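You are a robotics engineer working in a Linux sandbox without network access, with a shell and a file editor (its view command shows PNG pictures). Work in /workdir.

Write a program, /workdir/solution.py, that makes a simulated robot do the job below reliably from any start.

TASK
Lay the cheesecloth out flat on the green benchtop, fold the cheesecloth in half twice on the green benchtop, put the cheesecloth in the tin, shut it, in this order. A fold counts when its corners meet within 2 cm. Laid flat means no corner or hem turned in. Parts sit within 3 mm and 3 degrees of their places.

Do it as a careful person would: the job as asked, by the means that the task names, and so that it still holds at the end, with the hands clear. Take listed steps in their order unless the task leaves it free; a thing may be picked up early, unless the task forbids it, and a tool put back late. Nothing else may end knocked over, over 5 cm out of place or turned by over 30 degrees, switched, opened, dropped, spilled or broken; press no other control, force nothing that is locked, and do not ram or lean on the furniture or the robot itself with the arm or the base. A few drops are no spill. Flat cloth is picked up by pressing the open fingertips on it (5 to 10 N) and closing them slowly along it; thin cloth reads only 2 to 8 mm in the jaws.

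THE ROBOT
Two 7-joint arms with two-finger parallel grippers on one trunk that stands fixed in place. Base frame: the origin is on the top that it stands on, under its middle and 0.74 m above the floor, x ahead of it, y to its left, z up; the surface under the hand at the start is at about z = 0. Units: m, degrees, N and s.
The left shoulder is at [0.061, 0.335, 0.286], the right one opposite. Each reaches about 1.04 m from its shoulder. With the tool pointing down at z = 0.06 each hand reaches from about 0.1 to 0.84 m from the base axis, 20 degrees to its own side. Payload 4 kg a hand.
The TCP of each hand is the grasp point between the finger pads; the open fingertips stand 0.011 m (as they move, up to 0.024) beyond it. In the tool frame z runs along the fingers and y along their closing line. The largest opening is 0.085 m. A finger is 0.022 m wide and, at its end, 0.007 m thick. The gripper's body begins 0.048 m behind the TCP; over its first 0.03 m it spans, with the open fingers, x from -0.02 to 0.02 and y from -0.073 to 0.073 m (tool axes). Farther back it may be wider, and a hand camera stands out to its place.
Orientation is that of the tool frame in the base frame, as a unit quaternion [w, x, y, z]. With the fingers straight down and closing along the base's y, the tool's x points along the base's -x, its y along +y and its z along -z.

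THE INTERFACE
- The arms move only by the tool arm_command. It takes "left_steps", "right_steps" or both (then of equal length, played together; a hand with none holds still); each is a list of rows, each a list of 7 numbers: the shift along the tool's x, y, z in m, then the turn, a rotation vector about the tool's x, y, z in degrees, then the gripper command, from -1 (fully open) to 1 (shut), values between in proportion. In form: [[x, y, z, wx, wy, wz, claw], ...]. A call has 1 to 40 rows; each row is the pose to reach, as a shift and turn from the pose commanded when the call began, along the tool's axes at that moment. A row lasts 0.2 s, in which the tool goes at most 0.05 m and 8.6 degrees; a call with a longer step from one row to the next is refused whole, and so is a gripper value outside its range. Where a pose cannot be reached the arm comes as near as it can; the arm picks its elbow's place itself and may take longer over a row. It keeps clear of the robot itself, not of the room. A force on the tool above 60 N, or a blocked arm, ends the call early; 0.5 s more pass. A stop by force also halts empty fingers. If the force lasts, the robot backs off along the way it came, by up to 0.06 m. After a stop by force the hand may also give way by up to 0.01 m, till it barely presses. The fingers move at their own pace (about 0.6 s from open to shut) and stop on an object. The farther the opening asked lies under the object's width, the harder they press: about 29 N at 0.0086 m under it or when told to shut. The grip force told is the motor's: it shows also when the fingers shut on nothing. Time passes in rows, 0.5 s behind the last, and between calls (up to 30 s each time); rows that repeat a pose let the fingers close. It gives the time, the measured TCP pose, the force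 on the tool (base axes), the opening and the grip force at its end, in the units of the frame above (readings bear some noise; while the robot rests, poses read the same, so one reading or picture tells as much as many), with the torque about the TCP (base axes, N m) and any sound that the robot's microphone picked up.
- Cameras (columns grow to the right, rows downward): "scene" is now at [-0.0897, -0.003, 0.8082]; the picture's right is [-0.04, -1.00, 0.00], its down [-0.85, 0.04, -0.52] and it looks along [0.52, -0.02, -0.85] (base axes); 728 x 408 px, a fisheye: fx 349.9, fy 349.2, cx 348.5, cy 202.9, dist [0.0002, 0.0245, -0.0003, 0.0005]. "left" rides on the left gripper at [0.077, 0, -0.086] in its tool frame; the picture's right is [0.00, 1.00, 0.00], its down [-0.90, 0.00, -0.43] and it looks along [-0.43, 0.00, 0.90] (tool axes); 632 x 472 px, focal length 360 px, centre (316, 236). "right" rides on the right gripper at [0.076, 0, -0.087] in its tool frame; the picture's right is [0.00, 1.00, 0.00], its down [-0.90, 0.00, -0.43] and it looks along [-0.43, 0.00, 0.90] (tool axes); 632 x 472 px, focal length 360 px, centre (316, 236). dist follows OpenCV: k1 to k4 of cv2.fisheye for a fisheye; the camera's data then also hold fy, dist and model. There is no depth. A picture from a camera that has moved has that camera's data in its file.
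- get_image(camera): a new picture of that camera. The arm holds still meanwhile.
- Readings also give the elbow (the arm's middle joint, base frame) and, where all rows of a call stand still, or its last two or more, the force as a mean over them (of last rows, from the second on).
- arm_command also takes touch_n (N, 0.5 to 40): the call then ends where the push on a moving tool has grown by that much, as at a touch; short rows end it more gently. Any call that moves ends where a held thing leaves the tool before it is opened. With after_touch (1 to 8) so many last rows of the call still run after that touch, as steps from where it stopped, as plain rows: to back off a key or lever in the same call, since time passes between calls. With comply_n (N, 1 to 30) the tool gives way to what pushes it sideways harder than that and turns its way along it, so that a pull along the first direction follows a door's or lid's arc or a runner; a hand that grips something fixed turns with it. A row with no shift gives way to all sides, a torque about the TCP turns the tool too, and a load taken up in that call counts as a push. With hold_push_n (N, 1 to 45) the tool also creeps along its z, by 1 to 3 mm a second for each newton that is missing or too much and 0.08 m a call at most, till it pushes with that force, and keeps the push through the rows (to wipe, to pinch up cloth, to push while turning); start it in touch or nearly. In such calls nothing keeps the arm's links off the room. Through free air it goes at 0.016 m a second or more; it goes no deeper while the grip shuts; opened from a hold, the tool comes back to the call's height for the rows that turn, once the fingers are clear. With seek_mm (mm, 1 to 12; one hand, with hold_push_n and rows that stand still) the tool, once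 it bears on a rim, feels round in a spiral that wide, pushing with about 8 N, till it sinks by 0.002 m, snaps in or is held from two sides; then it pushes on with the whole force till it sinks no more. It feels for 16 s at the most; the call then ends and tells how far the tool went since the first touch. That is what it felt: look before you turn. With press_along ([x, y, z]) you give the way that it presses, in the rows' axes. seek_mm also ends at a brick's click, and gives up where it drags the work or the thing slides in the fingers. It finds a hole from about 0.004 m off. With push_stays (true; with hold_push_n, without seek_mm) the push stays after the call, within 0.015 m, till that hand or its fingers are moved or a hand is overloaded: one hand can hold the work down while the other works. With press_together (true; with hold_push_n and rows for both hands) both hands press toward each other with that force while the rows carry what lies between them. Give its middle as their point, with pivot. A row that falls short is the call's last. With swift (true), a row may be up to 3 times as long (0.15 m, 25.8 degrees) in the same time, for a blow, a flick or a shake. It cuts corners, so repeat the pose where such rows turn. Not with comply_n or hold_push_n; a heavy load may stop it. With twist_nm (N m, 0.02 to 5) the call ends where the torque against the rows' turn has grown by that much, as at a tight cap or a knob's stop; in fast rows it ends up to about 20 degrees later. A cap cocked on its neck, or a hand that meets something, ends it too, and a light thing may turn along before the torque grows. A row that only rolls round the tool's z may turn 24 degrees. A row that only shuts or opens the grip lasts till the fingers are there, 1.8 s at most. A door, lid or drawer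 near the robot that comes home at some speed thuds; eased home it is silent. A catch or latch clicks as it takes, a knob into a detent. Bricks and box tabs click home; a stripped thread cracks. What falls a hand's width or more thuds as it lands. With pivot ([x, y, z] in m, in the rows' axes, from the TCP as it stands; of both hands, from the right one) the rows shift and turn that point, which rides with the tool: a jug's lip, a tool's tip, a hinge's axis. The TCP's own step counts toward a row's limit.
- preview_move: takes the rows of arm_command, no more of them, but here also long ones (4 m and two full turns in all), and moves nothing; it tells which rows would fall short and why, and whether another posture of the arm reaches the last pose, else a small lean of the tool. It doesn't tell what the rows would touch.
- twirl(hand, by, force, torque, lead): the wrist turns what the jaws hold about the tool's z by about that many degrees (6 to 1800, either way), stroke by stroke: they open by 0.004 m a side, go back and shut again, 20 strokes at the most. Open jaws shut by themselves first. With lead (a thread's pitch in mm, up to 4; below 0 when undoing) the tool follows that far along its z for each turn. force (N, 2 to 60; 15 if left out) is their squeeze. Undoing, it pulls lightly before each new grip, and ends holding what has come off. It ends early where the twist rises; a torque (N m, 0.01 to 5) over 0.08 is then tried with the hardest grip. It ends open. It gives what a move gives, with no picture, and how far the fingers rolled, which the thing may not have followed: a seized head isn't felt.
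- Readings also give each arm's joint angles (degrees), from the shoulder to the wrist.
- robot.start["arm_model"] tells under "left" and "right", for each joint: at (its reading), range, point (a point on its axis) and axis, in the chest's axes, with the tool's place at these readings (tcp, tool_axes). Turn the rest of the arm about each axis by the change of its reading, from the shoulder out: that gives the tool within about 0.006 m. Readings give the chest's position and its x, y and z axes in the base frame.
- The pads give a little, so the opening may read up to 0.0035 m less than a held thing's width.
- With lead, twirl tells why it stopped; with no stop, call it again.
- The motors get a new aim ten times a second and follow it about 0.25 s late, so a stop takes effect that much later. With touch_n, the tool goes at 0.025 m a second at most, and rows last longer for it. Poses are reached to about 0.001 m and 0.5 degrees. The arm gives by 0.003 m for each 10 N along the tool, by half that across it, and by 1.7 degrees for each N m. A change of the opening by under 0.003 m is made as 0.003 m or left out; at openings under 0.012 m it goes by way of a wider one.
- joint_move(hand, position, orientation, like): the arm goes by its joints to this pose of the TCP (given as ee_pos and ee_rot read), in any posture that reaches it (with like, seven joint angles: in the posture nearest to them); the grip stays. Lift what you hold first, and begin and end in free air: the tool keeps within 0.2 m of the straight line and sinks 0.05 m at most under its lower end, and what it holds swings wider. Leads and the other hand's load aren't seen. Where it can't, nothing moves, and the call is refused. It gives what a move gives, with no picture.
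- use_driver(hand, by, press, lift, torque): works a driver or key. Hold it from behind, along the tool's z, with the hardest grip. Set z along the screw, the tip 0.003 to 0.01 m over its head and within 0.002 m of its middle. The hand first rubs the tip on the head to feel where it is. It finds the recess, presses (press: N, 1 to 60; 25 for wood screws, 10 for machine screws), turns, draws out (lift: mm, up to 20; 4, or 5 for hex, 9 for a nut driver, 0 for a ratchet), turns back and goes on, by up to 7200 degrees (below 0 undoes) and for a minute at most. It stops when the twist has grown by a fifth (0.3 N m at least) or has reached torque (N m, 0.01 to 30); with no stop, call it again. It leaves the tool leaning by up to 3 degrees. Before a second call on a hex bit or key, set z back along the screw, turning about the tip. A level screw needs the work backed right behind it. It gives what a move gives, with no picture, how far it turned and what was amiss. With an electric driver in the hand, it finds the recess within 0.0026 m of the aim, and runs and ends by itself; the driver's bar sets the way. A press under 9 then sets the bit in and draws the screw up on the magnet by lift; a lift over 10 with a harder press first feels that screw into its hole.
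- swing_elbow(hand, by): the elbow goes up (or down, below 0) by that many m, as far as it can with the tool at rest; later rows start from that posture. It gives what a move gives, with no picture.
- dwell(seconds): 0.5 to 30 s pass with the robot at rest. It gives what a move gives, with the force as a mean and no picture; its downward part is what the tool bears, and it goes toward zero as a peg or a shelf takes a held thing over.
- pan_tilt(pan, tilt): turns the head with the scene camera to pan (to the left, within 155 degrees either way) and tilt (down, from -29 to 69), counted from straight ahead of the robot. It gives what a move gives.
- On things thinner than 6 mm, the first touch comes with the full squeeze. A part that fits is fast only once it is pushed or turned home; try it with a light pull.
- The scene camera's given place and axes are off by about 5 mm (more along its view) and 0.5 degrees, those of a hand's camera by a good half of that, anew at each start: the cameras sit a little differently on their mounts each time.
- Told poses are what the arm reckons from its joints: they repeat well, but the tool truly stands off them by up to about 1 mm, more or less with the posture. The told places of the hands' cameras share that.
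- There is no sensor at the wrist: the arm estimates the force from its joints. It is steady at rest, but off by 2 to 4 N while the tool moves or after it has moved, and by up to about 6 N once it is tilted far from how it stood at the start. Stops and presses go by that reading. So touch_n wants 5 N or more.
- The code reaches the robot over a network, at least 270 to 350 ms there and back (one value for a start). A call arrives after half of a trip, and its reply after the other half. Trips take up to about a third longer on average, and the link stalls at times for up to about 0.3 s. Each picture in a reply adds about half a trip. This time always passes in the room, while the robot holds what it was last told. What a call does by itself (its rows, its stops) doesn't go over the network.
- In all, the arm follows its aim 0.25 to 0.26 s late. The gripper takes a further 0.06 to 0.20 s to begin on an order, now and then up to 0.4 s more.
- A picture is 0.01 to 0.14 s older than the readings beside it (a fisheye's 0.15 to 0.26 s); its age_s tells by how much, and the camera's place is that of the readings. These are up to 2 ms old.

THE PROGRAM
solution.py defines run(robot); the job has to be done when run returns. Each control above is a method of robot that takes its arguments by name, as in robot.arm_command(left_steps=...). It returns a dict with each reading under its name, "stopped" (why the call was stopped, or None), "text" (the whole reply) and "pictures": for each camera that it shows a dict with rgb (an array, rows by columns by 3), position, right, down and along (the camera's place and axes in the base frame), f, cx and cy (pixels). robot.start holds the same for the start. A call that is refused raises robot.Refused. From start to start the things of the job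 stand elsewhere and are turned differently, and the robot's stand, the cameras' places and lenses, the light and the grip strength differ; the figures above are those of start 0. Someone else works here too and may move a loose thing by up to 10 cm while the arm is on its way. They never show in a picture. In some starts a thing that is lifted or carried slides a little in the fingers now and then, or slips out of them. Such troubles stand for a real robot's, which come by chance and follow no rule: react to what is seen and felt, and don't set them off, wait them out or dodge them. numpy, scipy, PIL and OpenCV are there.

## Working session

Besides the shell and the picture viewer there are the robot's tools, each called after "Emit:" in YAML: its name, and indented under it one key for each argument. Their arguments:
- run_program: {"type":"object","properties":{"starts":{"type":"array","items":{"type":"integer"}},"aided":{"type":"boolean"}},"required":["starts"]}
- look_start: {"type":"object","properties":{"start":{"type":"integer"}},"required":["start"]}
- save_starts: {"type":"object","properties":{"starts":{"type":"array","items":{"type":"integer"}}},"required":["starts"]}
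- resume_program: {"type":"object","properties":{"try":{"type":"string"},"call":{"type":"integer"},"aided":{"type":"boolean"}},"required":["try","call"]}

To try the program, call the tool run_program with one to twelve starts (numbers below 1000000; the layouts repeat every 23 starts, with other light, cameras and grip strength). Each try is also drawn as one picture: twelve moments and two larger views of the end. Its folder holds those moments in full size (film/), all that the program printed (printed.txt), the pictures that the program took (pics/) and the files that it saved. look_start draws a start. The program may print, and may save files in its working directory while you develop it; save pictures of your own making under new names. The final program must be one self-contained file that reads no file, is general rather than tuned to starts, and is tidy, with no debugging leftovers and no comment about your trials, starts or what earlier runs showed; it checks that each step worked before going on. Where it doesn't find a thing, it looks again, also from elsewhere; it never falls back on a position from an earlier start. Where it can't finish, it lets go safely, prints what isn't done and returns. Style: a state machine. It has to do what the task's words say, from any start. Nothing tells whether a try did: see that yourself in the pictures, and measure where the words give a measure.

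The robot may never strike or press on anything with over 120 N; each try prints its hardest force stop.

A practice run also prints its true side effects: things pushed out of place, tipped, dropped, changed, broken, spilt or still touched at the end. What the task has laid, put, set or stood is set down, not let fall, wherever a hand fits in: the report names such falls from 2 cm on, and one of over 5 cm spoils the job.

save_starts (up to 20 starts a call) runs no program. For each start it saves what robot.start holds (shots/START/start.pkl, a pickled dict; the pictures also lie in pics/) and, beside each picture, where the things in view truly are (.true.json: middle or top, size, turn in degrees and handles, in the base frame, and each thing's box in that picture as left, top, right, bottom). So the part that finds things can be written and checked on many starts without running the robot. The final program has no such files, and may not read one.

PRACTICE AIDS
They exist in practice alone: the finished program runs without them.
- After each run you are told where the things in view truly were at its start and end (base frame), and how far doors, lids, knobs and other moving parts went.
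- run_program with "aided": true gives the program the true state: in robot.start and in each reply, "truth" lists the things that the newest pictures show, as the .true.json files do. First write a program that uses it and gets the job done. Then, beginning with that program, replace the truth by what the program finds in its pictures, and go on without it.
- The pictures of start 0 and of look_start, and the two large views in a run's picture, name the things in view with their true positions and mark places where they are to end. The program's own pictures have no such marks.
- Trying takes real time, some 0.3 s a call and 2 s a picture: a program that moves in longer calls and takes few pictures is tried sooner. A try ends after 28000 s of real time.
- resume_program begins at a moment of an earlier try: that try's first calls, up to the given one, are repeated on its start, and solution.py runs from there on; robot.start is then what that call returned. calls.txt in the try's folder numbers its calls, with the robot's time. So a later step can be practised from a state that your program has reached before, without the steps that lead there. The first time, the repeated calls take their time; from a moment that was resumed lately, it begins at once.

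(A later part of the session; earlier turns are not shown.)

```bash
cd /workdir; wc -l src/*.py dev/*.py; cat src/1_base.py
```

```text
   441 src/1_base.py
   480 src/2_see.py
   349 src/3_plan.py
   499 src/4_job.py
   125 dev/9_dev.py
    12 dev/a6.py
    31 dev/act.py
     9 dev/all.py
    13 dev/cam.py
     7 dev/crop.py
    14 dev/e1.py
    54 dev/e10.py
    18 dev/e11.py
    54 dev/e12.py
    58 dev/e13.py
    17 dev/e14.py
    26 dev/e15.py
    19 dev/e2.py
    28 dev/e3.py
    29 dev/e4.py
    13 dev/e5.py
    30 dev/e6.py
     5 dev/e7.py
     5 dev/e8.py
    18 dev/e9.py
    17 dev/f1.py
    22 dev/f2.py
    23 dev/fd.py
    13 dev/lab.py
   202 dev/lab2.py
    25 dev/lays.py
    10 dev/ld.py
    19 dev/miss.py
    14 dev/mont.py
     6 dev/off.py
    13 dev/peeks.py
    19 dev/pick.py
     7 dev/pics.py
    17 dev/pk.py
    16 dev/pz.py
    11 dev/seq.py
    27 dev/spr.py
    14 dev/st.py
    18 dev/sum.py
    11 dev/t1.py
    18 dev/t2.py
    12 dev/t3.py
     8 dev/t4.py
    31 dev/t5.py
    11 dev/t6.py
    29 dev/tr.py
     7 dev/variant.py
    40 dev/x1.py
    62 dev/xlib.py
   208 dev/ylib.py
  3284 total
"""Lay the cheesecloth flat, fold it in half twice, put it in the tin and shut the tin.

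The job is a state machine (class Job). Every state looks, acts, looks again and names the
next state from what it saw. Lengths are in metres and angles in degrees, in the base frame.
"""
import itertools
import math
import re
from collections import Counter
from contextlib import suppress
from dataclasses import dataclass, replace

import cv2
import numpy as np
from scipy.optimize import least_squares
from scipy.spatial.transform import Rotation

# The things
CLOTH = 0.35
TIN, TIN_RIM, TIN_FLOOR = 0.244, 0.045, 0.004
LID, LID_PLATE, LID_PLUG = 0.248, 0.011, 0.008
KNOB = 0.036

# The robot
HANDS = ("left", "right")
SIDE = {"left": 1.0, "right": -1.0}
SHOULDER = {hand: np.array([0.06, 0.33 * SIDE[hand], 0.286]) for hand in HANDS}
UPPER_ARM, FOREARM, HAND_LENGTH = 0.421, 0.314, 0.333
FINGERTIP = 0.024
WIDE = 0.085
CAMERA_MOUNT = np.array([0.077, 0.0, -0.086])
CAMERA_LEAN = 12.5
FINGER_ROW = 0.595
# Balls that cover a hand (tool axes, from the fingertips) and the fixed posts: x, y, z, radius
HAND_BALLS = np.array([[0, 0.04, -0.08, 0.03], [0, -0.04, -0.08, 0.03], [0, 0, -0.14, 0.045],
                       [0.08, 0, -0.115, 0.03], [0, 0, -0.23, 0.05], [0, 0, -0.33, 0.055]])
POST_BALLS = np.array([[-0.11 * z, 0, z, 0.06] for z in np.arange(0, 0.7, 0.04)]
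                      + [[*SHOULDER[hand][:2], z, 0.055] for hand in HANDS for z in np.arange(0, 0.33, 0.04)])


class Setback(Exception):
    """A step did not go as planned; the job looks again and carries on."""


class Lost(Setback):
    """A thing is not where it was last seen."""


class Stuck(Exception):
    """The job cannot be finished."""


# ---------------------------------------------------------------- plane geometry

def length(v):
    return float(np.linalg.norm(v))


def unit(v):
    return np.asarray(v, float) / (length(v) + 1e-12)


def heading(v):
    return math.degrees(math.atan2(v[1], v[0]))


def direction(angle):
    return np.array([math.cos(math.radians(angle)), math.sin(math.radians(angle))])


def leftward(v):
    return np.array([-v[1], v[0]])


def wrap(angle, period=360.0):
    return (angle + period / 2) % period - period / 2


def ramp(value, good, bad):
    """0 at or beyond the good value, 1 at the bad one, and more past it."""
    return max(0.0, (value - good) / (bad - good))


def square(centre, yaw, size):
    return np.array([centre + direction(yaw + 45 + 90 * k) * size / math.sqrt(2) for k in range(4)])


def sides(polygon):
    return zip(polygon, np.roll(polygon, -1, axis=0))


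def depth_inside(polygon, points):
    """How far the points lie inside a convex anticlockwise polygon; below 0 outside it."""
    return np.min([(np.asarray(points) - a) @ leftward(unit(b - a)) for a, b in sides(polygon)], axis=0)


def clearance(first, second):
    """The gap between two convex anticlockwise polygons; below 0 where they overlap."""
    return max(-((other - a) @ leftward(unit(b - a))).max()
               for one, other in ((first, second), (second, first)) for a, b in sides(one))


def anticlockwise(polygon):
    polygon = np.asarray(polygon, float)
    return polygon if cv2.contourArea(polygon.astype(np.float32), True) > 0 else polygon[::-1]


def bounding_rectangle(points):
    return anticlockwise(cv2.boxPoints(cv2.minAreaRect((np.asarray(points) * 1000).astype(np.float32))) / 1000)


@dataclass
class Box:
    """The tin or the lid: a square, with the height and the slope of its top."""
    centre: np.ndarray
    yaw: float
    size: float
    z: float
    slope: tuple = (0.0, 0.0)

    def outline(self, margin=0.0):
        return square(self.centre, self.yaw, self.size + 2 * margin)

    def tilt(self):
        return math.degrees(math.atan(length(self.slope)))


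# ---------------------------------------------------------------- poses and reach

@dataclass
class Pose:
    """Where the shut fingertips are, how the hand is turned, and how wide it is open.

    The fingers close across yaw and the camera looks toward it. The wrist leans toward
    the lean vector, by its length in degrees.
    """
    xy: np.ndarray
    z: float
    yaw: float
    gap: float
    lean: tuple = (0.0, 0.0)

    def but(self, **changes):
        return replace(self, **changes)

    def shifted(self, by, **changes):
        return replace(self, xy=self.xy + by, **changes)

    def axes(self):
        cos, sin = direction(self.yaw)
        tip_over = cv2.Rodrigues(np.radians([-self.lean[1], self.lean[0], 0.0]))[0]
        return tip_over @ np.array([[-cos, -sin, 0], [-sin, cos, 0], [0, 0, -1]])

    def tip(self):
        return np.array([*self.xy, self.z])

    def tcp(self):
        return self.tip() - FINGERTIP * self.axes()[:, 2]

    def wrist(self):
        return self.tip() - HAND_LENGTH * self.axes()[:, 2]

    def balls(self):
        return np.column_stack([self.tip() + HAND_BALLS[:, :3] @ self.axes().T, HAND_BALLS[:, 3]])


def retreat(gap):
    """How far the fingertips draw back as they open."""
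    return 0.013 * (gap / WIDE) ** 2.3


def between(start, end, share, pivot=None):
    """The pose at that share of the way: on a line, or on an arc round the pivot."""
    def mix(a, b):
        return np.asarray(a, float) * (1 - share) + np.asarray(b, float) * share
    xy = mix(start.xy, end.xy)
    if pivot is not None:
        a, b = start.xy - pivot, end.xy - pivot
        xy = pivot + mix(length(a), length(b)) * direction(mix(heading(a), heading(b)))
    return Pose(xy, float(mix(start.z, end.z)), float(mix(start.yaw, end.yaw)), end.gap, mix(start.lean, end.lean))


def easiest_yaw(hand, xy):
    """The yaw that puts the last joint in the middle of its range."""
    return heading(xy - SHOULDER[hand][:2]) - 180


def yaw_choices(hand, xy, yaw, period):
    """All yaws within the last joint's range that equal this one up to the period."""
    middle = easiest_yaw(hand, xy)
    first = middle - 170 + (yaw - middle + 170) % period
    return list(np.arange(first, middle + 170, period))


def elbow_of(hand, wrist):
    """Where the elbow is when it stands as high as it can."""
    reach = wrist - SHOULDER[hand]
    span, radius = length(reach), length(reach[:2])
    cos = (UPPER_ARM ** 2 + span ** 2 - FOREARM ** 2) / (2 * UPPER_ARM * span)
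    pitch = math.atan2(reach[2], radius) + math.acos(max(-1.0, min(1.0, cos)))
    return SHOULDER[hand] + UPPER_ARM * np.array([*(unit(reach[:2]) * math.cos(pitch)), math.sin(pitch)])


def angle_between(first, second):
    return math.degrees(math.acos(np.clip(unit(first) @ unit(second), -1, 1)))


def plain_posture(hand, pose):
    """The joint angles for a pose with the elbow up and the arm in one upright plane."""
    wrist = pose.wrist()
    elbow, out = elbow_of(hand, wrist), unit(wrist[:2] - SHOULDER[hand][:2])
    upper = elbow - SHOULDER[hand]
    return [-SIDE[hand] * heading(out), heading((upper[2], upper[:2] @ out)), 0.0, angle_between(upper, wrist - elbow),
            0.0, angle_between(wrist - elbow, pose.tip() - wrist), SIDE[hand] * float(easiest_yaw(hand, wrist[:2]) - pose.yaw)]


def limb_balls(*joints):
    return np.array([[*point, 0.05] for a, b in zip(joints, joints[1:]) for point in np.linspace(a, b, 10)])


def ball_gap(first, second):
    apart = np.linalg.norm(first[:, None, :3] - second[None, :, :3], axis=2)
    return float((apart - first[:, None, 3] - second[None, :, 3]).min())


def strain(hand, pose):
    """How hard a pose is for the arm: 0 is easy, and over 1 is out of reach."""
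    wrist = pose.wrist()
    reach = wrist - SHOULDER[hand]
    bend = angle_between(wrist - elbow_of(hand, wrist), pose.tip() - wrist)
    roll = abs(pose.yaw - easiest_yaw(hand, wrist[:2]))
    return max(ramp(length(reach), 0.275, 0.25), ramp(length(reach), 0.68, 0.725), ramp(length(reach[:2]), 0.22, 0.12),
               ramp(bend, 104, 115), ramp(roll, 135, 166), ramp(ball_gap(pose.balls(), POST_BALLS), 0.055, 0.02))


def arm_balls(hand, pose):
    return np.vstack([pose.balls(), limb_balls(SHOULDER[hand], elbow_of(hand, pose.wrist()), pose.wrist())])


def crowding(first, second):
    """How near the balls of two arms come to each other: 0 is well apart, and over 1 too near."""
    return ramp(ball_gap(first, second), 0.08, 0.035)


def total(costs):
    """The cost of several demands together; without end where one of them cannot be met."""
    return sum(cost ** 2 for cost in costs) if max(costs) < 1 else math.inf


def eased(hand, pose, level_fingers=True):
    """The pose, leaned as far as helps the arm, and its cost. Level fingers keep equal height."""
    best = strain(hand, pose), pose
    way = direction(pose.yaw) if level_fingers else unit(pose.xy - SHOULDER[hand][:2])
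    for angle in (5, -5, 10, -10, 15, -15, 20, -20):
        if best[0] <= abs(angle) * 0.015:
            break
        leaned = pose.but(lean=np.add(pose.lean, way * angle))
        cost = strain(hand, leaned) + abs(angle) * 0.015
        if cost < best[0]:
            best = cost, leaned
    return best


def eased_together(poses, stiffness):
    """The poses of one hand or both, leaned with level fingers as far as helps the arms, and the cost of it all.

    The stiffness is the cost of a degree of lean.
    """
    choices = []
    for hand, pose in poses.items():
        leaned = [(angle, pose.but(lean=np.add(pose.lean, direction(pose.yaw) * angle))) for angle in range(-24, 25, 6)]
        rated = [(strain(hand, each) + abs(angle) * stiffness, each) for angle, each in leaned]
        choices.append([(cost, arm_balls(hand, each), each) for cost, each in rated if cost < 1])
    options = []
    for choice in itertools.product(*choices):
        costs, balls, leaned = zip(*choice)
        options.append((total([*costs, *(crowding(*pair) for pair in itertools.combinations(balls, 2))]), dict(zip(poses, leaned))))
    return min(options, key=lambda option: option[0], default=(math.inf, poses))


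def easiest(hand, pose, period, level_fingers=True):
    """The eased pose with the best of the yaws that equal this one up to the period, and its cost."""
    return min((eased(hand, pose.but(yaw=yaw), level_fingers) for yaw in yaw_choices(hand, pose.xy, pose.yaw, period)),
               key=lambda option: option[0])


def viewpoint(hand, target, height, yaw=0.0, period=30.0):
    """The easiest pose from which the hand's camera looks straight down on the target, and its cost."""
    options = []
    for choice, lower in itertools.product(yaw_choices(hand, target, yaw, period), (0.0, 0.05, 0.1)):
        pose = Pose(np.zeros(2), 0.0, choice, WIDE, direction(choice) * CAMERA_LEAN)
        camera = pose.tcp() + pose.axes() @ CAMERA_MOUNT
        pose = pose.but(xy=target - camera[:2], z=height - lower - camera[2])
        options.append((strain(hand, pose) + 6 * lower + abs(choice - easiest_yaw(hand, target)) / 1000, pose))
    return min(options, key=lambda option: option[0])


def rest_pose(hand, swing=25):
    """Out of the way: swung to its own side by that angle."""
    xy = SHOULDER[hand][:2] + 0.38 * direction(swing * SIDE[hand])
    return Pose(xy, 0.22, easiest_yaw(hand, xy) - 0.6 * swing * SIDE[hand], WIDE)


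# ---------------------------------------------------------------- motion

@dataclass
class Leg:
    """One stretch of a move: where the hands go, how far a row takes them, and its fewest rows."""
    poses: dict
    step: float = 0.04
    rows: int = 1
    arc: bool = False


class Arms:
    """Moves the hands and keeps their newest readings."""

    def __init__(self, robot):
        self.robot = robot
        self.gap = {hand: WIDE for hand in HANDS}
        self.take(robot.start)

    def take(self, reading):
        self.reading = reading
        self.pose = {hand: self.measured(hand) for hand in HANDS}

    def frame(self, hand):
        w, x, y, z = self.reading[hand + "_ee_rot"]
        return np.array(self.reading[hand + "_ee_pos"]), Rotation.from_quat([x, y, z, w]).as_matrix()

    def measured(self, hand):
        tcp, axes = self.frame(hand)
        tip = tcp + FINGERTIP * axes[:, 2]
        lean = unit(-axes[:2, 2]) * math.degrees(math.acos(min(1.0, -axes[2, 2])))
        upright = cv2.Rodrigues(np.radians([lean[1], -lean[0], 0.0]))[0] @ axes
        expected = easiest_yaw(hand, tip[:2]) - SIDE[hand] * self.reading[hand + "_joint angles"][6]
        yaw = expected + wrap(heading(-upright[:2, 0]) - expected)
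        return Pose(tip[:2], tip[2], yaw, self.gap[hand], lean)

    def opening(self, hand):
        return self.reading[hand + "_opening"]

    def balls(self, hand):
        pose = self.pose[hand]
        return np.vstack([pose.balls(), limb_balls(SHOULDER[hand], self.reading[hand + "_elbow"], pose.wrist())])

    def all(self, hands=HANDS, **changes):
        return {hand: self.pose[hand].but(**changes) for hand in hands}

    def send(self, path, **options):
        """Play up to 40 rows of poses in one call; returns why it stopped, if it did."""
        steps = {}
        for hand in path[0]:
            tcp, axes = self.frame(hand)
            steps[hand + "_steps"] = [
                [*map(float, axes.T @ (row[hand].tcp() - tcp)),
                 *map(float, Rotation.from_matrix(axes.T @ row[hand].axes()).as_rotvec(degrees=True)),
                 1 - 2 * min(row[hand].gap, WIDE) / WIDE] for row in path]
        reading = self.robot.arm_command(**steps, **options)
        last = re.search(r"row (\d+)", reading["stopped"] or "")
        done = min(int(last.group(1)), len(path)) if last else len(path)
        self.gap.update({hand: pose.gap for hand, pose in path[done - 1].items()})
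        self.take(reading)
        return done, reading["stopped"]

    def rows(self, legs):
        """The legs cut into rows, each with the number of its leg."""
        now = {hand: self.pose[hand] for leg in legs for hand in leg.poses}
        path = []
        for number, leg in enumerate(legs):
            goal = {**now, **leg.poses}
            pivot = {hand: SHOULDER[hand][:2] if leg.arc else None for hand in now}
            count = leg.rows
            for hand in leg.poses:
                way = [between(now[hand], goal[hand], k / 6, pivot[hand]).tcp() for k in range(7)]
                turn = abs(goal[hand].yaw - now[hand].yaw) + length(np.subtract(goal[hand].lean, now[hand].lean))
                far = 6 * np.linalg.norm(np.diff(way, axis=0), axis=1).max()
                count = max(count, math.ceil(far / leg.step - 0.05), math.ceil(turn / 8))
            path += [(number, {hand: between(now[hand], goal[hand], k / count, pivot[hand]) for hand in now})
                     for k in range(1, count + 1)]
            now = goal
        return path

    def move(self, *legs, touch=None, watch=False, within=0.02):
        """Follow the legs. Returns False where a touch, or with watch a lost load, ended it early."""
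        legs = [leg if isinstance(leg, Leg) else Leg(leg) for leg in legs]
        goal = {hand: pose for leg in legs for hand, pose in leg.poses.items()}
        path, hitches = self.rows(legs), 0
        while path:
            done, stopped = self.send([row for _, row in path[:40]], **({"touch_n": touch} if touch else {}))
            lost = bool(stopped) and "left the tool" in stopped
            if stopped and (watch if lost else touch):
                return False
            hitches += bool(stopped)
            if hitches > 3 or (stopped and not lost):
                raise Setback("a move was stopped: " + stopped)
            number, row = path[done - 1]
            path = path[done:]
            if stopped or (path and any(length(row[hand].tip() - self.pose[hand].tip()) > 0.004 for hand in row)):
                hitches += not stopped
                legs = legs[path[0][0] if path else number:]
                path = self.rows(legs)
        for hand, pose in goal.items():
            if not self.reached(hand, pose, within):
                raise Setback(f"the {hand} hand fell short of its pose")
        return True

    def reached(self, hand, pose, within=0.02):
        return length(pose.tip() - self.pose[hand].tip()) < within and abs(pose.yaw - self.pose[hand].yaw) < 10

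    def twisted(self, hand):
        """Whether the arm has strayed from its plain posture, where joints run into their stops."""
        plain = plain_posture(hand, self.pose[hand])
        return abs(self.reading[hand + "_joint angles"][0] - plain[0]) > 30

    def go_by_joints(self, hand, pose):
        x, y, z, w = map(float, Rotation.from_matrix(pose.axes()).as_quat())
        self.take(self.robot.joint_move(hand=hand, position=list(map(float, pose.tcp())), orientation=[w, x, y, z],
                                        like=plain_posture(hand, pose)))

    def travel(self, poses, height=0.13):
        """Go up, across and down to these poses. An arm that is twisted or held up goes by its joints."""
        up = {hand: self.pose[hand].but(z=max(self.pose[hand].z, height)) for hand in poses}
        over = {hand: pose.but(z=max(pose.z, height)) for hand, pose in poses.items()}
        direct = {hand: pose for hand, pose in over.items() if not self.twisted(hand)}
        if not all(self.reached(hand, pose, 0.005) for hand, pose in over.items()):
            with suppress(Setback):
                self.move(up, Leg({**up, **direct}, step=0.045, arc=True))
        for hand in list(poses) * 2:
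            if self.twisted(hand) or not self.reached(hand, over[hand]):
                with suppress(self.robot.Refused):
                    self.go_by_joints(hand, over[hand])
        for hand, pose in over.items():
            if not self.reached(hand, pose, 0.05):
                raise Setback(f"the {hand} arm found no way to its pose")
        if any(pose.z < height or pose.gap != self.gap[hand] for hand, pose in poses.items()):
            self.move(Leg(poses, rows=2), within=0.05)

    def lift(self, hands, by):
        """Straight up; this also takes the give of a press out of the arms."""
        self.move({hand: self.pose[hand].but(z=self.pose[hand].z + by) for hand in hands}, within=1.0)
```

```bash
cd /workdir; cat src/2_see.py
```

```text
# ---------------------------------------------------------------- pictures

def disc(radius):
    size = 2 * int(round(radius)) + 1
    return cv2.getStructuringElement(cv2.MORPH_ELLIPSE, (size, size))


def morph(mask, operation, radius):
    return cv2.morphologyEx(mask.astype(np.uint8), operation, disc(radius)).astype(bool)


def largest_contour(mask):
    contours = cv2.findContours(mask.astype(np.uint8), cv2.RETR_EXTERNAL, cv2.CHAIN_APPROX_NONE)[0]
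    return max(contours, key=cv2.contourArea)[:, 0] if contours else None


class Colours:
    """What each pixel shows, from its log(G/R), log(G/B) and log(R) relative to the benchtop's."""

    def __init__(self, values, valid):
        self.values, self.valid = values, valid
        self.not_red, self.not_blue, self.light = np.moveaxis(values, -1, 0)
        bright = self.light > 0.62
        self.green = valid & ~bright & (self.not_red > -0.15) & (self.not_blue > -0.14)
        self.blue = valid & ~self.green & (self.not_blue - 0.6 * self.not_red < -0.11) & (self.not_red > -0.34)
        self.warm = valid & ~self.blue & (bright | (self.not_red < -0.17))
        self.pale = self.warm & (self.light > 0.25)


class Grid:
    """A square raster on a level plane."""

    def __init__(self, centre, reach, step):
        self.step, self.origin = step, np.asarray(centre) - reach
        ticks = np.arange(0, 2 * reach, step)
        self.points = np.stack(np.meshgrid(ticks, ticks), axis=-1) + self.origin

    def world(self, cells):
        return self.origin + np.asarray(cells, float) * self.step

    def cells(self, points):
        return np.round((np.asarray(points) - self.origin) / self.step).astype(np.int32)

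    def fill(self, polygon):
        mask = np.zeros(self.points.shape[:2], np.uint8)
        return cv2.fillPoly(mask, [self.cells(polygon)], 1).astype(bool)


class View:
    """One picture, with its camera's pose and the parts of the robot that may hide things."""

    def __init__(self, picture, bench_colour, robot_balls, on_hand):
        self.lens, self.robot_balls = picture, robot_balls
        self.told_position = np.array(picture["position"], float)
        self.told_axes = np.array([picture[name] for name in ("right", "down", "along")], float).T
        self.correct(np.zeros(6))
        red, green, blue = np.moveaxis(np.log(cv2.GaussianBlur(np.float32(picture["rgb"]), (0, 0), 0.7) + 3), -1, 0)
        values = np.stack([green - red, green - blue, red], axis=-1)
        valid = np.ones(red.shape, bool)
        if on_hand:
            valid[int(FINGER_ROW * len(valid)):] = False
        self.bench_colour = self.find_bench_colour(values[valid][::5], bench_colour)
        self.colours = Colours(np.float32(values - self.bench_colour), valid)

    @staticmethod
    def find_bench_colour(samples, known):
        if known is None:
            lit = samples[samples[:, 2] > math.log(35)]
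            greenness = lit[:, 0] + lit[:, 1]
            known = np.median(lit[greenness >= np.percentile(greenness, 90)], axis=0)
        alike = np.abs(samples[:, :2] - known[:2]).max(axis=1) < 0.07
        return np.median(samples[alike], axis=0) if alike.mean() > 0.05 else known

    def correct(self, error):
        """Allow for the way that the camera sits on its mount: a shift and a turn in its own axes."""
        self.position = self.told_position + self.told_axes @ error[:3]
        self.axes = self.told_axes @ Rotation.from_rotvec(error[3:]).as_matrix()

    def pixels(self, points, z):
        lens = self.lens
        x, y, depth = np.moveaxis((np.insert(points, 2, z, axis=-1) - self.position) @ self.axes, -1, 0)
        if lens.get("model") == "fisheye":
            radius = np.hypot(x, y) + 1e-9
            angle = np.arctan2(radius, depth)
            scale = angle * (1 + sum(k * angle ** (2 * n + 2) for n, k in enumerate(lens["dist"]))) / radius
        else:
            scale = 1 / np.maximum(depth, 1e-3)
        return np.stack([lens["cx"] + lens["f"] * x * scale, lens["cy"] + lens.get("fy", lens["f"]) * y * scale], -1)

    def on_plane(self, pixels, z, slope=(0.0, 0.0), through=(0.0, 0.0)):
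        """Where the rays of a hand camera's pixels meet a plane."""
        lens = self.lens
        rays = np.insert((pixels - [lens["cx"], lens["cy"]]) / lens["f"], 2, 1.0, axis=-1) @ self.axes.T
        normal = np.array([-slope[0], -slope[1], 1.0])
        reach = (np.array([*through, z]) - self.position) @ normal / (rays @ normal)
        return self.position[:2] + rays[..., :2] * reach[..., None]

    def shadow(self, point, z):
        """Where the line of sight through a point meets the level z, and how much it magnifies."""
        scale = (self.position[2] - z) / (self.position[2] - point[2])
        return self.position[:2] + (point[:2] - self.position[:2]) * scale, scale

    def cover(self, box, margin):
        """The part of the benchtop that a box hides."""
        base = box.outline(margin)
        top = [self.shadow(np.array([*corner, box.z]), 0.0)[0] for corner in base]
        return cv2.convexHull(np.vstack([base, top]).astype(np.float32))[:, 0]

    def sample(self, points, z):
        where = self.pixels(points, z).astype(np.float32)
        valid = cv2.remap(self.colours.valid.astype(np.float32), where, None, cv2.INTER_LINEAR) > 0.99
        return Colours(cv2.remap(self.colours.values, where, None, cv2.INTER_LINEAR), valid)

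    def from_above(self, grid, z):
        """The picture as seen from straight above, without what the robot hides."""
        seen = self.sample(grid.points, z)
        hidden = np.zeros(seen.valid.shape, np.uint8)
        for ball in self.robot_balls[self.robot_balls[:, 2] < self.position[2] - 0.12]:
            centre, scale = self.shadow(ball, z)
            radius = (1.15 * ball[3] + 0.005) * scale / grid.step
            cv2.circle(hidden, tuple(map(int, grid.cells(centre))), int(radius), 1, -1)
        return Colours(seen.values, seen.valid & (hidden == 0))


def mount_error(views, boxes):
    """How a hand camera sits on its mount, found by matching the benchtop between its pictures."""
    grid = Grid(np.mean([view.position[:2] for view in views], axis=0), 0.42, 0.0015)
    patch, play = 24, 9
    marks, usable = [], []
    for view in views:
        seen = view.from_above(grid, 0.0)
        bench = morph(morph(seen.green, cv2.MORPH_CLOSE, 7), cv2.MORPH_ERODE, 4) & seen.valid
        for box in boxes:
            bench &= ~grid.fill(view.cover(box, 0.02))
        usable.append(cv2.erode(bench.astype(np.uint8), np.ones((2 * patch + 1,) * 2, np.uint8), borderValue=0))
        stains = cv2.GaussianBlur(np.ascontiguousarray(seen.not_red), (0, 0), 1.0)
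        marks.append(stains - cv2.GaussianBlur(stains, (0, 0), 8))
    matches = []
    for i, j in itertools.combinations(range(len(views)), 2):
        pairs, edge = [], patch + play
        for row, column in itertools.product(range(edge, len(grid.points) - edge, 16), repeat=2):
            if usable[i][row, column] and usable[j][row, column]:
                fit = cv2.matchTemplate(marks[j][row - edge:row + edge + 1, column - edge:column + edge + 1],
                                        marks[i][row - patch:row + patch + 1, column - patch:column + patch + 1],
                                        cv2.TM_CCOEFF_NORMED)
                _, best, _, (x, y) = cv2.minMaxLoc(fit)
                if best > 0.7 and 0 < x < 2 * play and 0 < y < 2 * play:
                    fine = [(a - b) / (2 * (a + b - 2 * best) - 1e-9)
                            for a, b in ((fit[y, x - 1], fit[y, x + 1]), (fit[y - 1, x], fit[y + 1, x]))]
                    pairs.append([[column, row], [column + x - play + fine[0], row + y - play + fine[1]]])
        if pairs:
            places = grid.world(pairs)
            matches.append((i, j, views[i].pixels(places[:, 0], 0.0), views[j].pixels(places[:, 1], 0.0)))
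    usual = np.array([0.003] * 3 + [0.005] * 3)

    def misfit(scaled):
        for view in views:
            view.correct(scaled * usual)
        apart = [(views[i].on_plane(a, 0.0) - views[j].on_plane(b, 0.0)).ravel() / 0.001 for i, j, a, b in matches]
        return np.concatenate(apart + [scaled])

    return least_squares(misfit, np.zeros(6), loss="soft_l1").x * usual


# ---------------------------------------------------------------- finding the bench, the tin and the lid

def find_bench(view):
    grid = Grid((0.3, 0.0), 1.1, 0.004)
    green = morph(view.from_above(grid, 0.0).green, cv2.MORPH_OPEN, 4)
    _, labels, stats, _ = cv2.connectedComponentsWithStats(green.astype(np.uint8))
    large = np.flatnonzero(stats[:, cv2.CC_STAT_AREA] * grid.step ** 2 > 0.01)
    cells = np.argwhere(np.isin(labels, large) & green)[:, ::-1]
    return bounding_rectangle(grid.world(cells)) if len(cells) * grid.step ** 2 > 0.2 else None


def refine_bench(bench, views):
    """Move each side of the benchtop's outline onto the edge that the hand camera sees."""
    lines, across = [], np.arange(-0.04, 0.04, 0.001)
    for a, b in sides(bench):
        out, shares, offsets = -leftward(unit(b - a)), [], []
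        along = np.linspace(0.03, 0.97, 120)
        for view in views:
            seen = view.sample((a + np.outer(along, b - a))[:, None] + across[:, None] * out, 0.0)
            floor = ~seen.green & ~seen.blue & ~seen.pale
            clean = seen.valid.all(axis=1) & seen.green[:, :8].all(axis=1) & (floor[:, -8:].mean(axis=1) > 0.7)
            shares += list(along[clean])
            offsets += list(across[0] + 0.001 * seen.green[clean].sum(axis=1))
        start = slope = 0.0
        if len(offsets) >= 15:
            start, slope = least_squares(lambda p: np.append(p[0] + p[1] * np.array(shares) - offsets, p[1] * 0.1),
                                         [np.median(offsets), 0.0], loss="cauchy", f_scale=0.002).x
        lines.append((a + start * out, b + (start + slope) * out))
    return np.array([crossing(lines[k - 1], lines[k]) for k in range(4)])


def crossing(first, second):
    (a, b), (c, d) = first, second
    return a + (b - a) * np.linalg.solve(np.column_stack([b - a, c - d]), c - a)[0]


def search_box(view, is_lid, near, reach, z):
    """The best place for the lid or the tin within reach of a point, or None where nothing fits."""
    size = LID if is_lid else TIN
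    grid = Grid(near, reach + 0.22, 0.004)
    seen = view.from_above(grid, z)
    own = seen.blue if is_lid else seen.pale
    inside = np.float32(own) - seen.green - (seen.pale if is_lid else seen.blue)
    outside = np.float32(seen.green) - own
    seen_at_all = np.float32(seen.valid)
    stamp, best = Grid((0.0, 0.0), 0.202, 0.004), (0.0, None)
    allowed = np.linalg.norm(grid.points - near, axis=-1) < reach
    for yaw in np.arange(0, 90, 5.0):
        body = np.float32(stamp.fill(square(np.zeros(2), yaw, size)))
        ring = stamp.fill(square(np.zeros(2), yaw, size + 0.04)) - body
        body, ring = body / body.sum(), ring / ring.sum()
        score = cv2.filter2D(inside, -1, body) + 0.6 * cv2.filter2D(outside, -1, ring)
        score /= 0.3 + 0.7 * cv2.filter2D(seen_at_all, -1, body)
        _, top, _, cell = cv2.minMaxLoc(score * allowed)
        if top > best[0]:
            best = top, Box(grid.world(cell), yaw, size, z)
    return best[1] if best[0] > 0.75 else None


def fit_box(view, guess, is_lid):
    """Fit the rim of the tin, or the lid's plate with its height and slope, to a close picture."""
    colours = view.colours
    own = morph(colours.blue if is_lid else colours.valid & ~colours.green & ~colours.blue, cv2.MORPH_OPEN, 2)
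    other = morph(colours.valid & ~own if is_lid else colours.green, cv2.MORPH_OPEN, 2)
    border = (own & morph(other, cv2.MORPH_DILATE, 1)) | (other & morph(own, cv2.MORPH_DILATE, 1))
    pixels = np.argwhere(border)[:, ::-1].astype(float)

    def box_of(p):
        return replace(guess, centre=p[:2], yaw=math.degrees(p[2]), z=p[3], slope=p[4:6])

    def local(p, chosen):
        box = box_of(p)
        places = view.on_plane(chosen, box.z, box.slope, box.centre) - box.centre
        ahead = direction(box.yaw)
        return np.column_stack([places @ way * math.hypot(1, way @ box.slope) for way in (ahead, leftward(ahead))])

    def misfit(p, chosen):
        freedom = np.array([0.02, 0.02, 0.02]) if is_lid else np.array([20.0, 20.0, 20.0])
        return np.append(np.abs(local(p, chosen)).max(axis=1) - guess.size / 2, (p[3:] - [guess.z, 0, 0]) * freedom)

    p = np.array([*guess.centre, math.radians(guess.yaw), guess.z, 0.0, 0.0])
    for band in (0.03, 0.012, 0.004, 0.003):
        place = np.abs(local(p, pixels))
        chosen = pixels[(np.abs(place.max(axis=1) - guess.size / 2) < band) & (place.min(axis=1) < 0.105)]
        if len(chosen) < 150:
            return None
        p = least_squares(misfit, p, args=(chosen,), loss="soft_l1", f_scale=band / 5, x_scale="jac").x
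    place = local(p, chosen)
    on_each_axis = [np.sum(np.abs(place[:, k]) > np.abs(place[:, 1 - k])) for k in (0, 1)]
    return box_of(p) if min(on_each_axis) > 60 else None


# ---------------------------------------------------------------- finding the cloth

@dataclass
class Tip:
    """A point of the cloth's outline that may be a corner."""
    xy: np.ndarray
    inward: float
    opening: float
    arc: float
    merit: float


class Cloth:
    """The cloth's silhouette in one picture."""

    def __init__(self, grid, seen, contour):
        self.grid, self.seen = grid, seen
        points = anticlockwise(grid.world(contour))
        self.mask = grid.fill(points)
        self.area = cv2.contourArea(points.astype(np.float32))
        self.centre = grid.points[self.mask].mean(axis=0)
        self.whole = not (morph(self.mask, cv2.MORPH_DILATE, 3) & ~seen.valid).any()
        run = np.append(0, np.cumsum([length(b - a) for a, b in sides(points)]))
        even = np.arange(0, run[-1], 0.002)
        points = np.column_stack([np.interp(even, run[:-1], points[:, k], period=run[-1]) for k in (0, 1)])
        self.outline = (np.roll(points, 1, axis=0) + points + np.roll(points, -1, axis=0)) / 3
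        self.girth = 0.002 * len(self.outline)

    def angles(self, span):
        """At each point of the outline, the heading of the stretch ahead and the inner angle."""
        ahead, behind = (np.roll(self.outline, shift, axis=0) - self.outline for shift in (-span, span))
        forward = np.degrees(np.arctan2(ahead[:, 1], ahead[:, 0]))
        return forward, (np.degrees(np.arctan2(behind[:, 1], behind[:, 0])) - forward) % 360

    def tips(self):
        """The points where the outline juts out; sharp right angles have the most merit."""
        (_, fine), (forward, middle), (_, coarse) = (self.angles(span) for span in (4, 12, 24))
        blend, found = (fine + middle) / 2, []
        for k in np.flatnonzero(middle < 150):
            if blend[k] <= blend.take(range(k - 8, k + 9), mode="wrap").min():
                merit = 1 - ramp(fine[k], 110, 175) - abs(middle[k] - 92) / 120 - abs(coarse[k] - 90) / 150
                found.append(Tip(self.outline[k], forward[k] + middle[k] / 2, middle[k], 0.002 * k, merit))
        return sorted(found, key=lambda tip: -tip.merit)

    def corners(self):
        """The corners of the four-sided figure that fits the outline, from the hems next to them."""
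        corners = bounding_rectangle(self.outline)
        for band, stretch in ((0.04, 1.0), (0.015, 1.0), (0.007, 0.13)):
            hems = []
            for a, b in sides(corners):
                ahead = unit(b - a)
                along, across = (self.outline - a) @ ahead, (self.outline - a) @ leftward(ahead)
                near = (np.abs(across) < band) & (along > 0.025) & (along < length(b - a) - 0.025)
                hems.append([self.line(near & (np.abs(along - end) < stretch), (a, b)) for end in (0, length(b - a))])
            corners = np.array([crossing(hems[k - 1][1], hems[k][0]) for k in range(4)])
        return corners

    def line(self, chosen, otherwise):
        if chosen.sum() < 15:
            return otherwise
        fit = cv2.fitLine(np.float32(self.outline[chosen] * 1000), cv2.DIST_L1, 0, 0.01, 0.01)[:, 0]
        return fit[2:] / 1000, fit[2:] / 1000 + fit[:2]

    def blunting(self, corners):
        """How far each of these corners lies from the outline."""
        return np.array([np.linalg.norm(self.outline - corner, axis=1).min() for corner in corners])

    def waviness(self, corners):
        """How far the outline strays from the four-sided figure."""
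        return float(np.abs(depth_inside(corners, self.outline)).max())

    def shaped(self, long_side, short_side):
        """The corners if the silhouette is a rectangle, but for turned corners, with sides in these ranges."""
        if not self.whole or self.area < 0.9 * long_side[0] * short_side[0]:
            return None
        try:
            corners = self.corners()
        except np.linalg.LinAlgError:
            return None
        lengths = np.array([length(b - a) for a, b in sides(corners)])
        lengths = lengths if lengths[::2].sum() > lengths[1::2].sum() else np.roll(lengths, 1)
        sized = all(low < side < high for side, (low, high) in zip(lengths, (long_side, short_side) * 2))
        skew = abs(length(corners[0] - corners[2]) - length(corners[1] - corners[3]))
        return corners if sized and skew < 0.03 and self.blunting(corners).max() < 0.045 else None

    def flaws(self, corners):
        """Where the outline falls short of the rectangle: points on the rectangle, with the outward heading."""
        found = [(corner, heading(unit(corner - corners[k - 1]) + unit(corner - corners[(k + 1) % 4])))
                 for k, corner in enumerate(corners) if self.blunting(corners)[k] > 0.012]
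        for a, b in sides(corners):
            hem = np.linspace(a + 0.04 * unit(b - a), b - 0.04 * unit(b - a), 30)
            missing = self.blunting(hem)
            if missing.max() > 0.011:
                found.append((hem[missing.argmax()], heading(b - a) - 90))
        return found

    def creases(self, margin):
        """Where the cloth shades itself, more than the margin inside its outline."""
        light = cv2.GaussianBlur(np.ascontiguousarray(self.seen.light), (0, 0), 1.2)
        shade = cv2.morphologyEx(light, cv2.MORPH_BLACKHAT, disc(10))
        return self.grid.points[(shade > 0.13) & morph(self.mask, cv2.MORPH_ERODE, margin / self.grid.step)]


def find_cloth(view, grid, bench, boxes, z=0.002):
    """The largest pale thing on the benchtop that is none of the boxes."""
    seen = view.from_above(grid, z)
    cell = 0.001 / grid.step
    free = morph(grid.fill(bench), cv2.MORPH_DILATE, 4 * cell) | (seen.light > 0.4)
    free &= depth_inside(bench, grid.points) > -0.12
    for box in boxes:
        free &= ~grid.fill(view.cover(box, 0.005))
    core = morph(seen.pale & free, cv2.MORPH_OPEN, 2)
    near_core = morph(core, cv2.MORPH_CLOSE, 10 * cell) | morph(core, cv2.MORPH_DILATE, 2 * cell)
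    contour = largest_contour(near_core & seen.warm & free & (grid.fill(bench) | seen.pale))
    if contour is None or cv2.contourArea(contour) * grid.step ** 2 < 0.003:
        return None
    return Cloth(grid, seen, contour)


def find_cloth_in_tin(view, tin):
    """The cloth on the tin's floor, which it is redder or yellower than."""
    grid = Grid(tin.centre, 0.19, 0.001)
    seen = view.from_above(grid, TIN_FLOOR + 0.005)
    floor = grid.fill(tin.outline(-0.008)) & seen.valid
    warmth = cv2.GaussianBlur(seen.not_blue - 1.2 * seen.not_red, (0, 0), 2)
    levels = np.uint8(np.clip(warmth[floor] * 400, 0, 255))
    low, high = np.percentile(levels, (10, 75))
    contour = largest_contour(morph(floor & (warmth * 400 > (low + high) / 2), cv2.MORPH_OPEN, 6))
    if high - low < 14 or contour is None or cv2.contourArea(contour) * grid.step ** 2 < 0.003:
        return None
    return Cloth(grid, seen, contour)


class Eyes:
    """Takes the pictures and keeps track of the benchtop, the tin and the lid."""

    def __init__(self, robot, arms):
        self.robot, self.arms = robot, arms
        self.bench_colour, self.mount = {}, {}
        self.bench = self.tin = self.lid = self.hand = None

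    def view(self, camera):
        picture = self.robot.get_image(camera=camera)["pictures"][camera]
        balls = np.vstack([POST_BALLS[POST_BALLS[:, 2] < 0.33], *map(self.arms.balls, HANDS)])
        view = View(picture, self.bench_colour.get(camera), balls, camera in HANDS)
        view.correct(self.mount.get(camera, np.zeros(6)))
        self.bench_colour.setdefault(camera, view.bench_colour)
        return view

    def overviews(self):
        """Scene pictures with the arms out of the way, from one direction of the head after another."""
        self.arms.travel({hand: rest_pose(hand, 65) for hand in HANDS})
        for pan, tilt in ((0, 62), (30, 55), (-30, 55), (0, 45)):
            self.arms.take(self.robot.pan_tilt(pan=pan, tilt=tilt))
            yield self.view("scene")

    def look_down(self, target, height, yaw=0.0, period=30.0, hand=None):
        """A picture from straight above the target, by the calibrated hand if that reaches."""
        options = {each: viewpoint(each, target, height, yaw, period) for each in ([hand] if hand else HANDS)}
        hand = min(options, key=lambda each: options[each][0] - 0.7 * (each == self.hand))
        self.arms.travel({each: options[each][1] if each == hand else rest_pose(each) for each in HANDS})
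        return self.view(hand)

    def survey(self):
        """Find the benchtop, the tin and the lid in the scene camera's pictures."""
        tin = lid = None
        for view in self.overviews():
            self.bench = find_bench(view) if self.bench is None else self.bench
            if self.bench is not None:
                tin = tin or search_box(view, False, self.bench.mean(axis=0), 0.65, TIN_RIM / 2)
                lid = lid or search_box(view, True, self.bench.mean(axis=0), 0.65, LID_PLATE)
            if lid and self.tin and clearance(lid.outline(), self.tin.outline()) < 0:
                tin = self.tin
            if tin and lid:
                self.tin, self.lid = replace(tin, z=TIN_RIM), lid
                return
        raise Setback("the benchtop, the tin or the lid is not to be seen")

    def calibrate(self):
        """Learn how the camera of the hand nearest to the tin sits, and where the benchtop ends."""
        hand = self.hand = min(HANDS, key=lambda each: abs(length(self.tin.centre - SHOULDER[each][:2]) - 0.4))
        middle = np.array([0.38, 0.08 * SIDE[hand]])
        easy = easiest_yaw(hand, middle)
        views = [self.look_down(middle + shift, height, easy + turn, 360.0, hand) for shift, height, turn in (
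            ((0.04, 0.0), 0.55, 85 * SIDE[hand]), ((-0.04, 0.0), 0.38, 0.0), ((0.0, 0.08 * SIDE[hand]), 0.5, -85 * SIDE[hand]))]
        self.mount[hand] = mount_error(views, [self.tin, self.lid])
        for view in views:
            view.correct(self.mount[hand])
        self.bench = refine_bench(self.bench, views)

    def measure(self, box, is_lid, hand):
        """The tin or the lid as a close picture shows it, and that picture."""
        for _ in range(3):
            view = self.look_down(box.centre, box.z + 0.42, box.yaw, 90.0, hand)
            found = search_box(view, is_lid, box.centre, 0.14, box.z)
            if found is None:
                break
            aimed, box = length(found.centre - box.centre) < 0.04, found
            fitted = fit_box(view, found, is_lid)
            if fitted and aimed:
                lies_flat = is_lid and abs(fitted.z - LID_PLATE) < 0.005 and fitted.tilt() < 1.5
                return replace(fitted, z=LID_PLATE, slope=(0.0, 0.0)) if lies_flat else fitted, view
        raise Lost("the lid is not where it was" if is_lid else "the tin is not where it was")

    def boxes_moved(self, view):
        """Whether bare benchtop shows where the tin or the lid should be."""
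        for box in (self.tin, self.lid):
            grid = Grid(box.centre, 0.18, 0.004)
            if view.from_above(grid, box.z).green[grid.fill(box.outline(-0.02))].mean() > 0.04:
                return True
        return False

    def cloth_in(self, view, centre, reach, step):
        return find_cloth(view, Grid(centre, reach, step), self.bench, [self.tin, self.lid])

    def search_cloth(self):
        """Where the scene camera sees the cloth on the benchtop, or None."""
        for view in self.overviews():
            cloth = self.cloth_in(view, self.bench.mean(axis=0), 0.75, 0.002)
            if cloth and cloth.area > 0.008:
                return cloth
        return None
```

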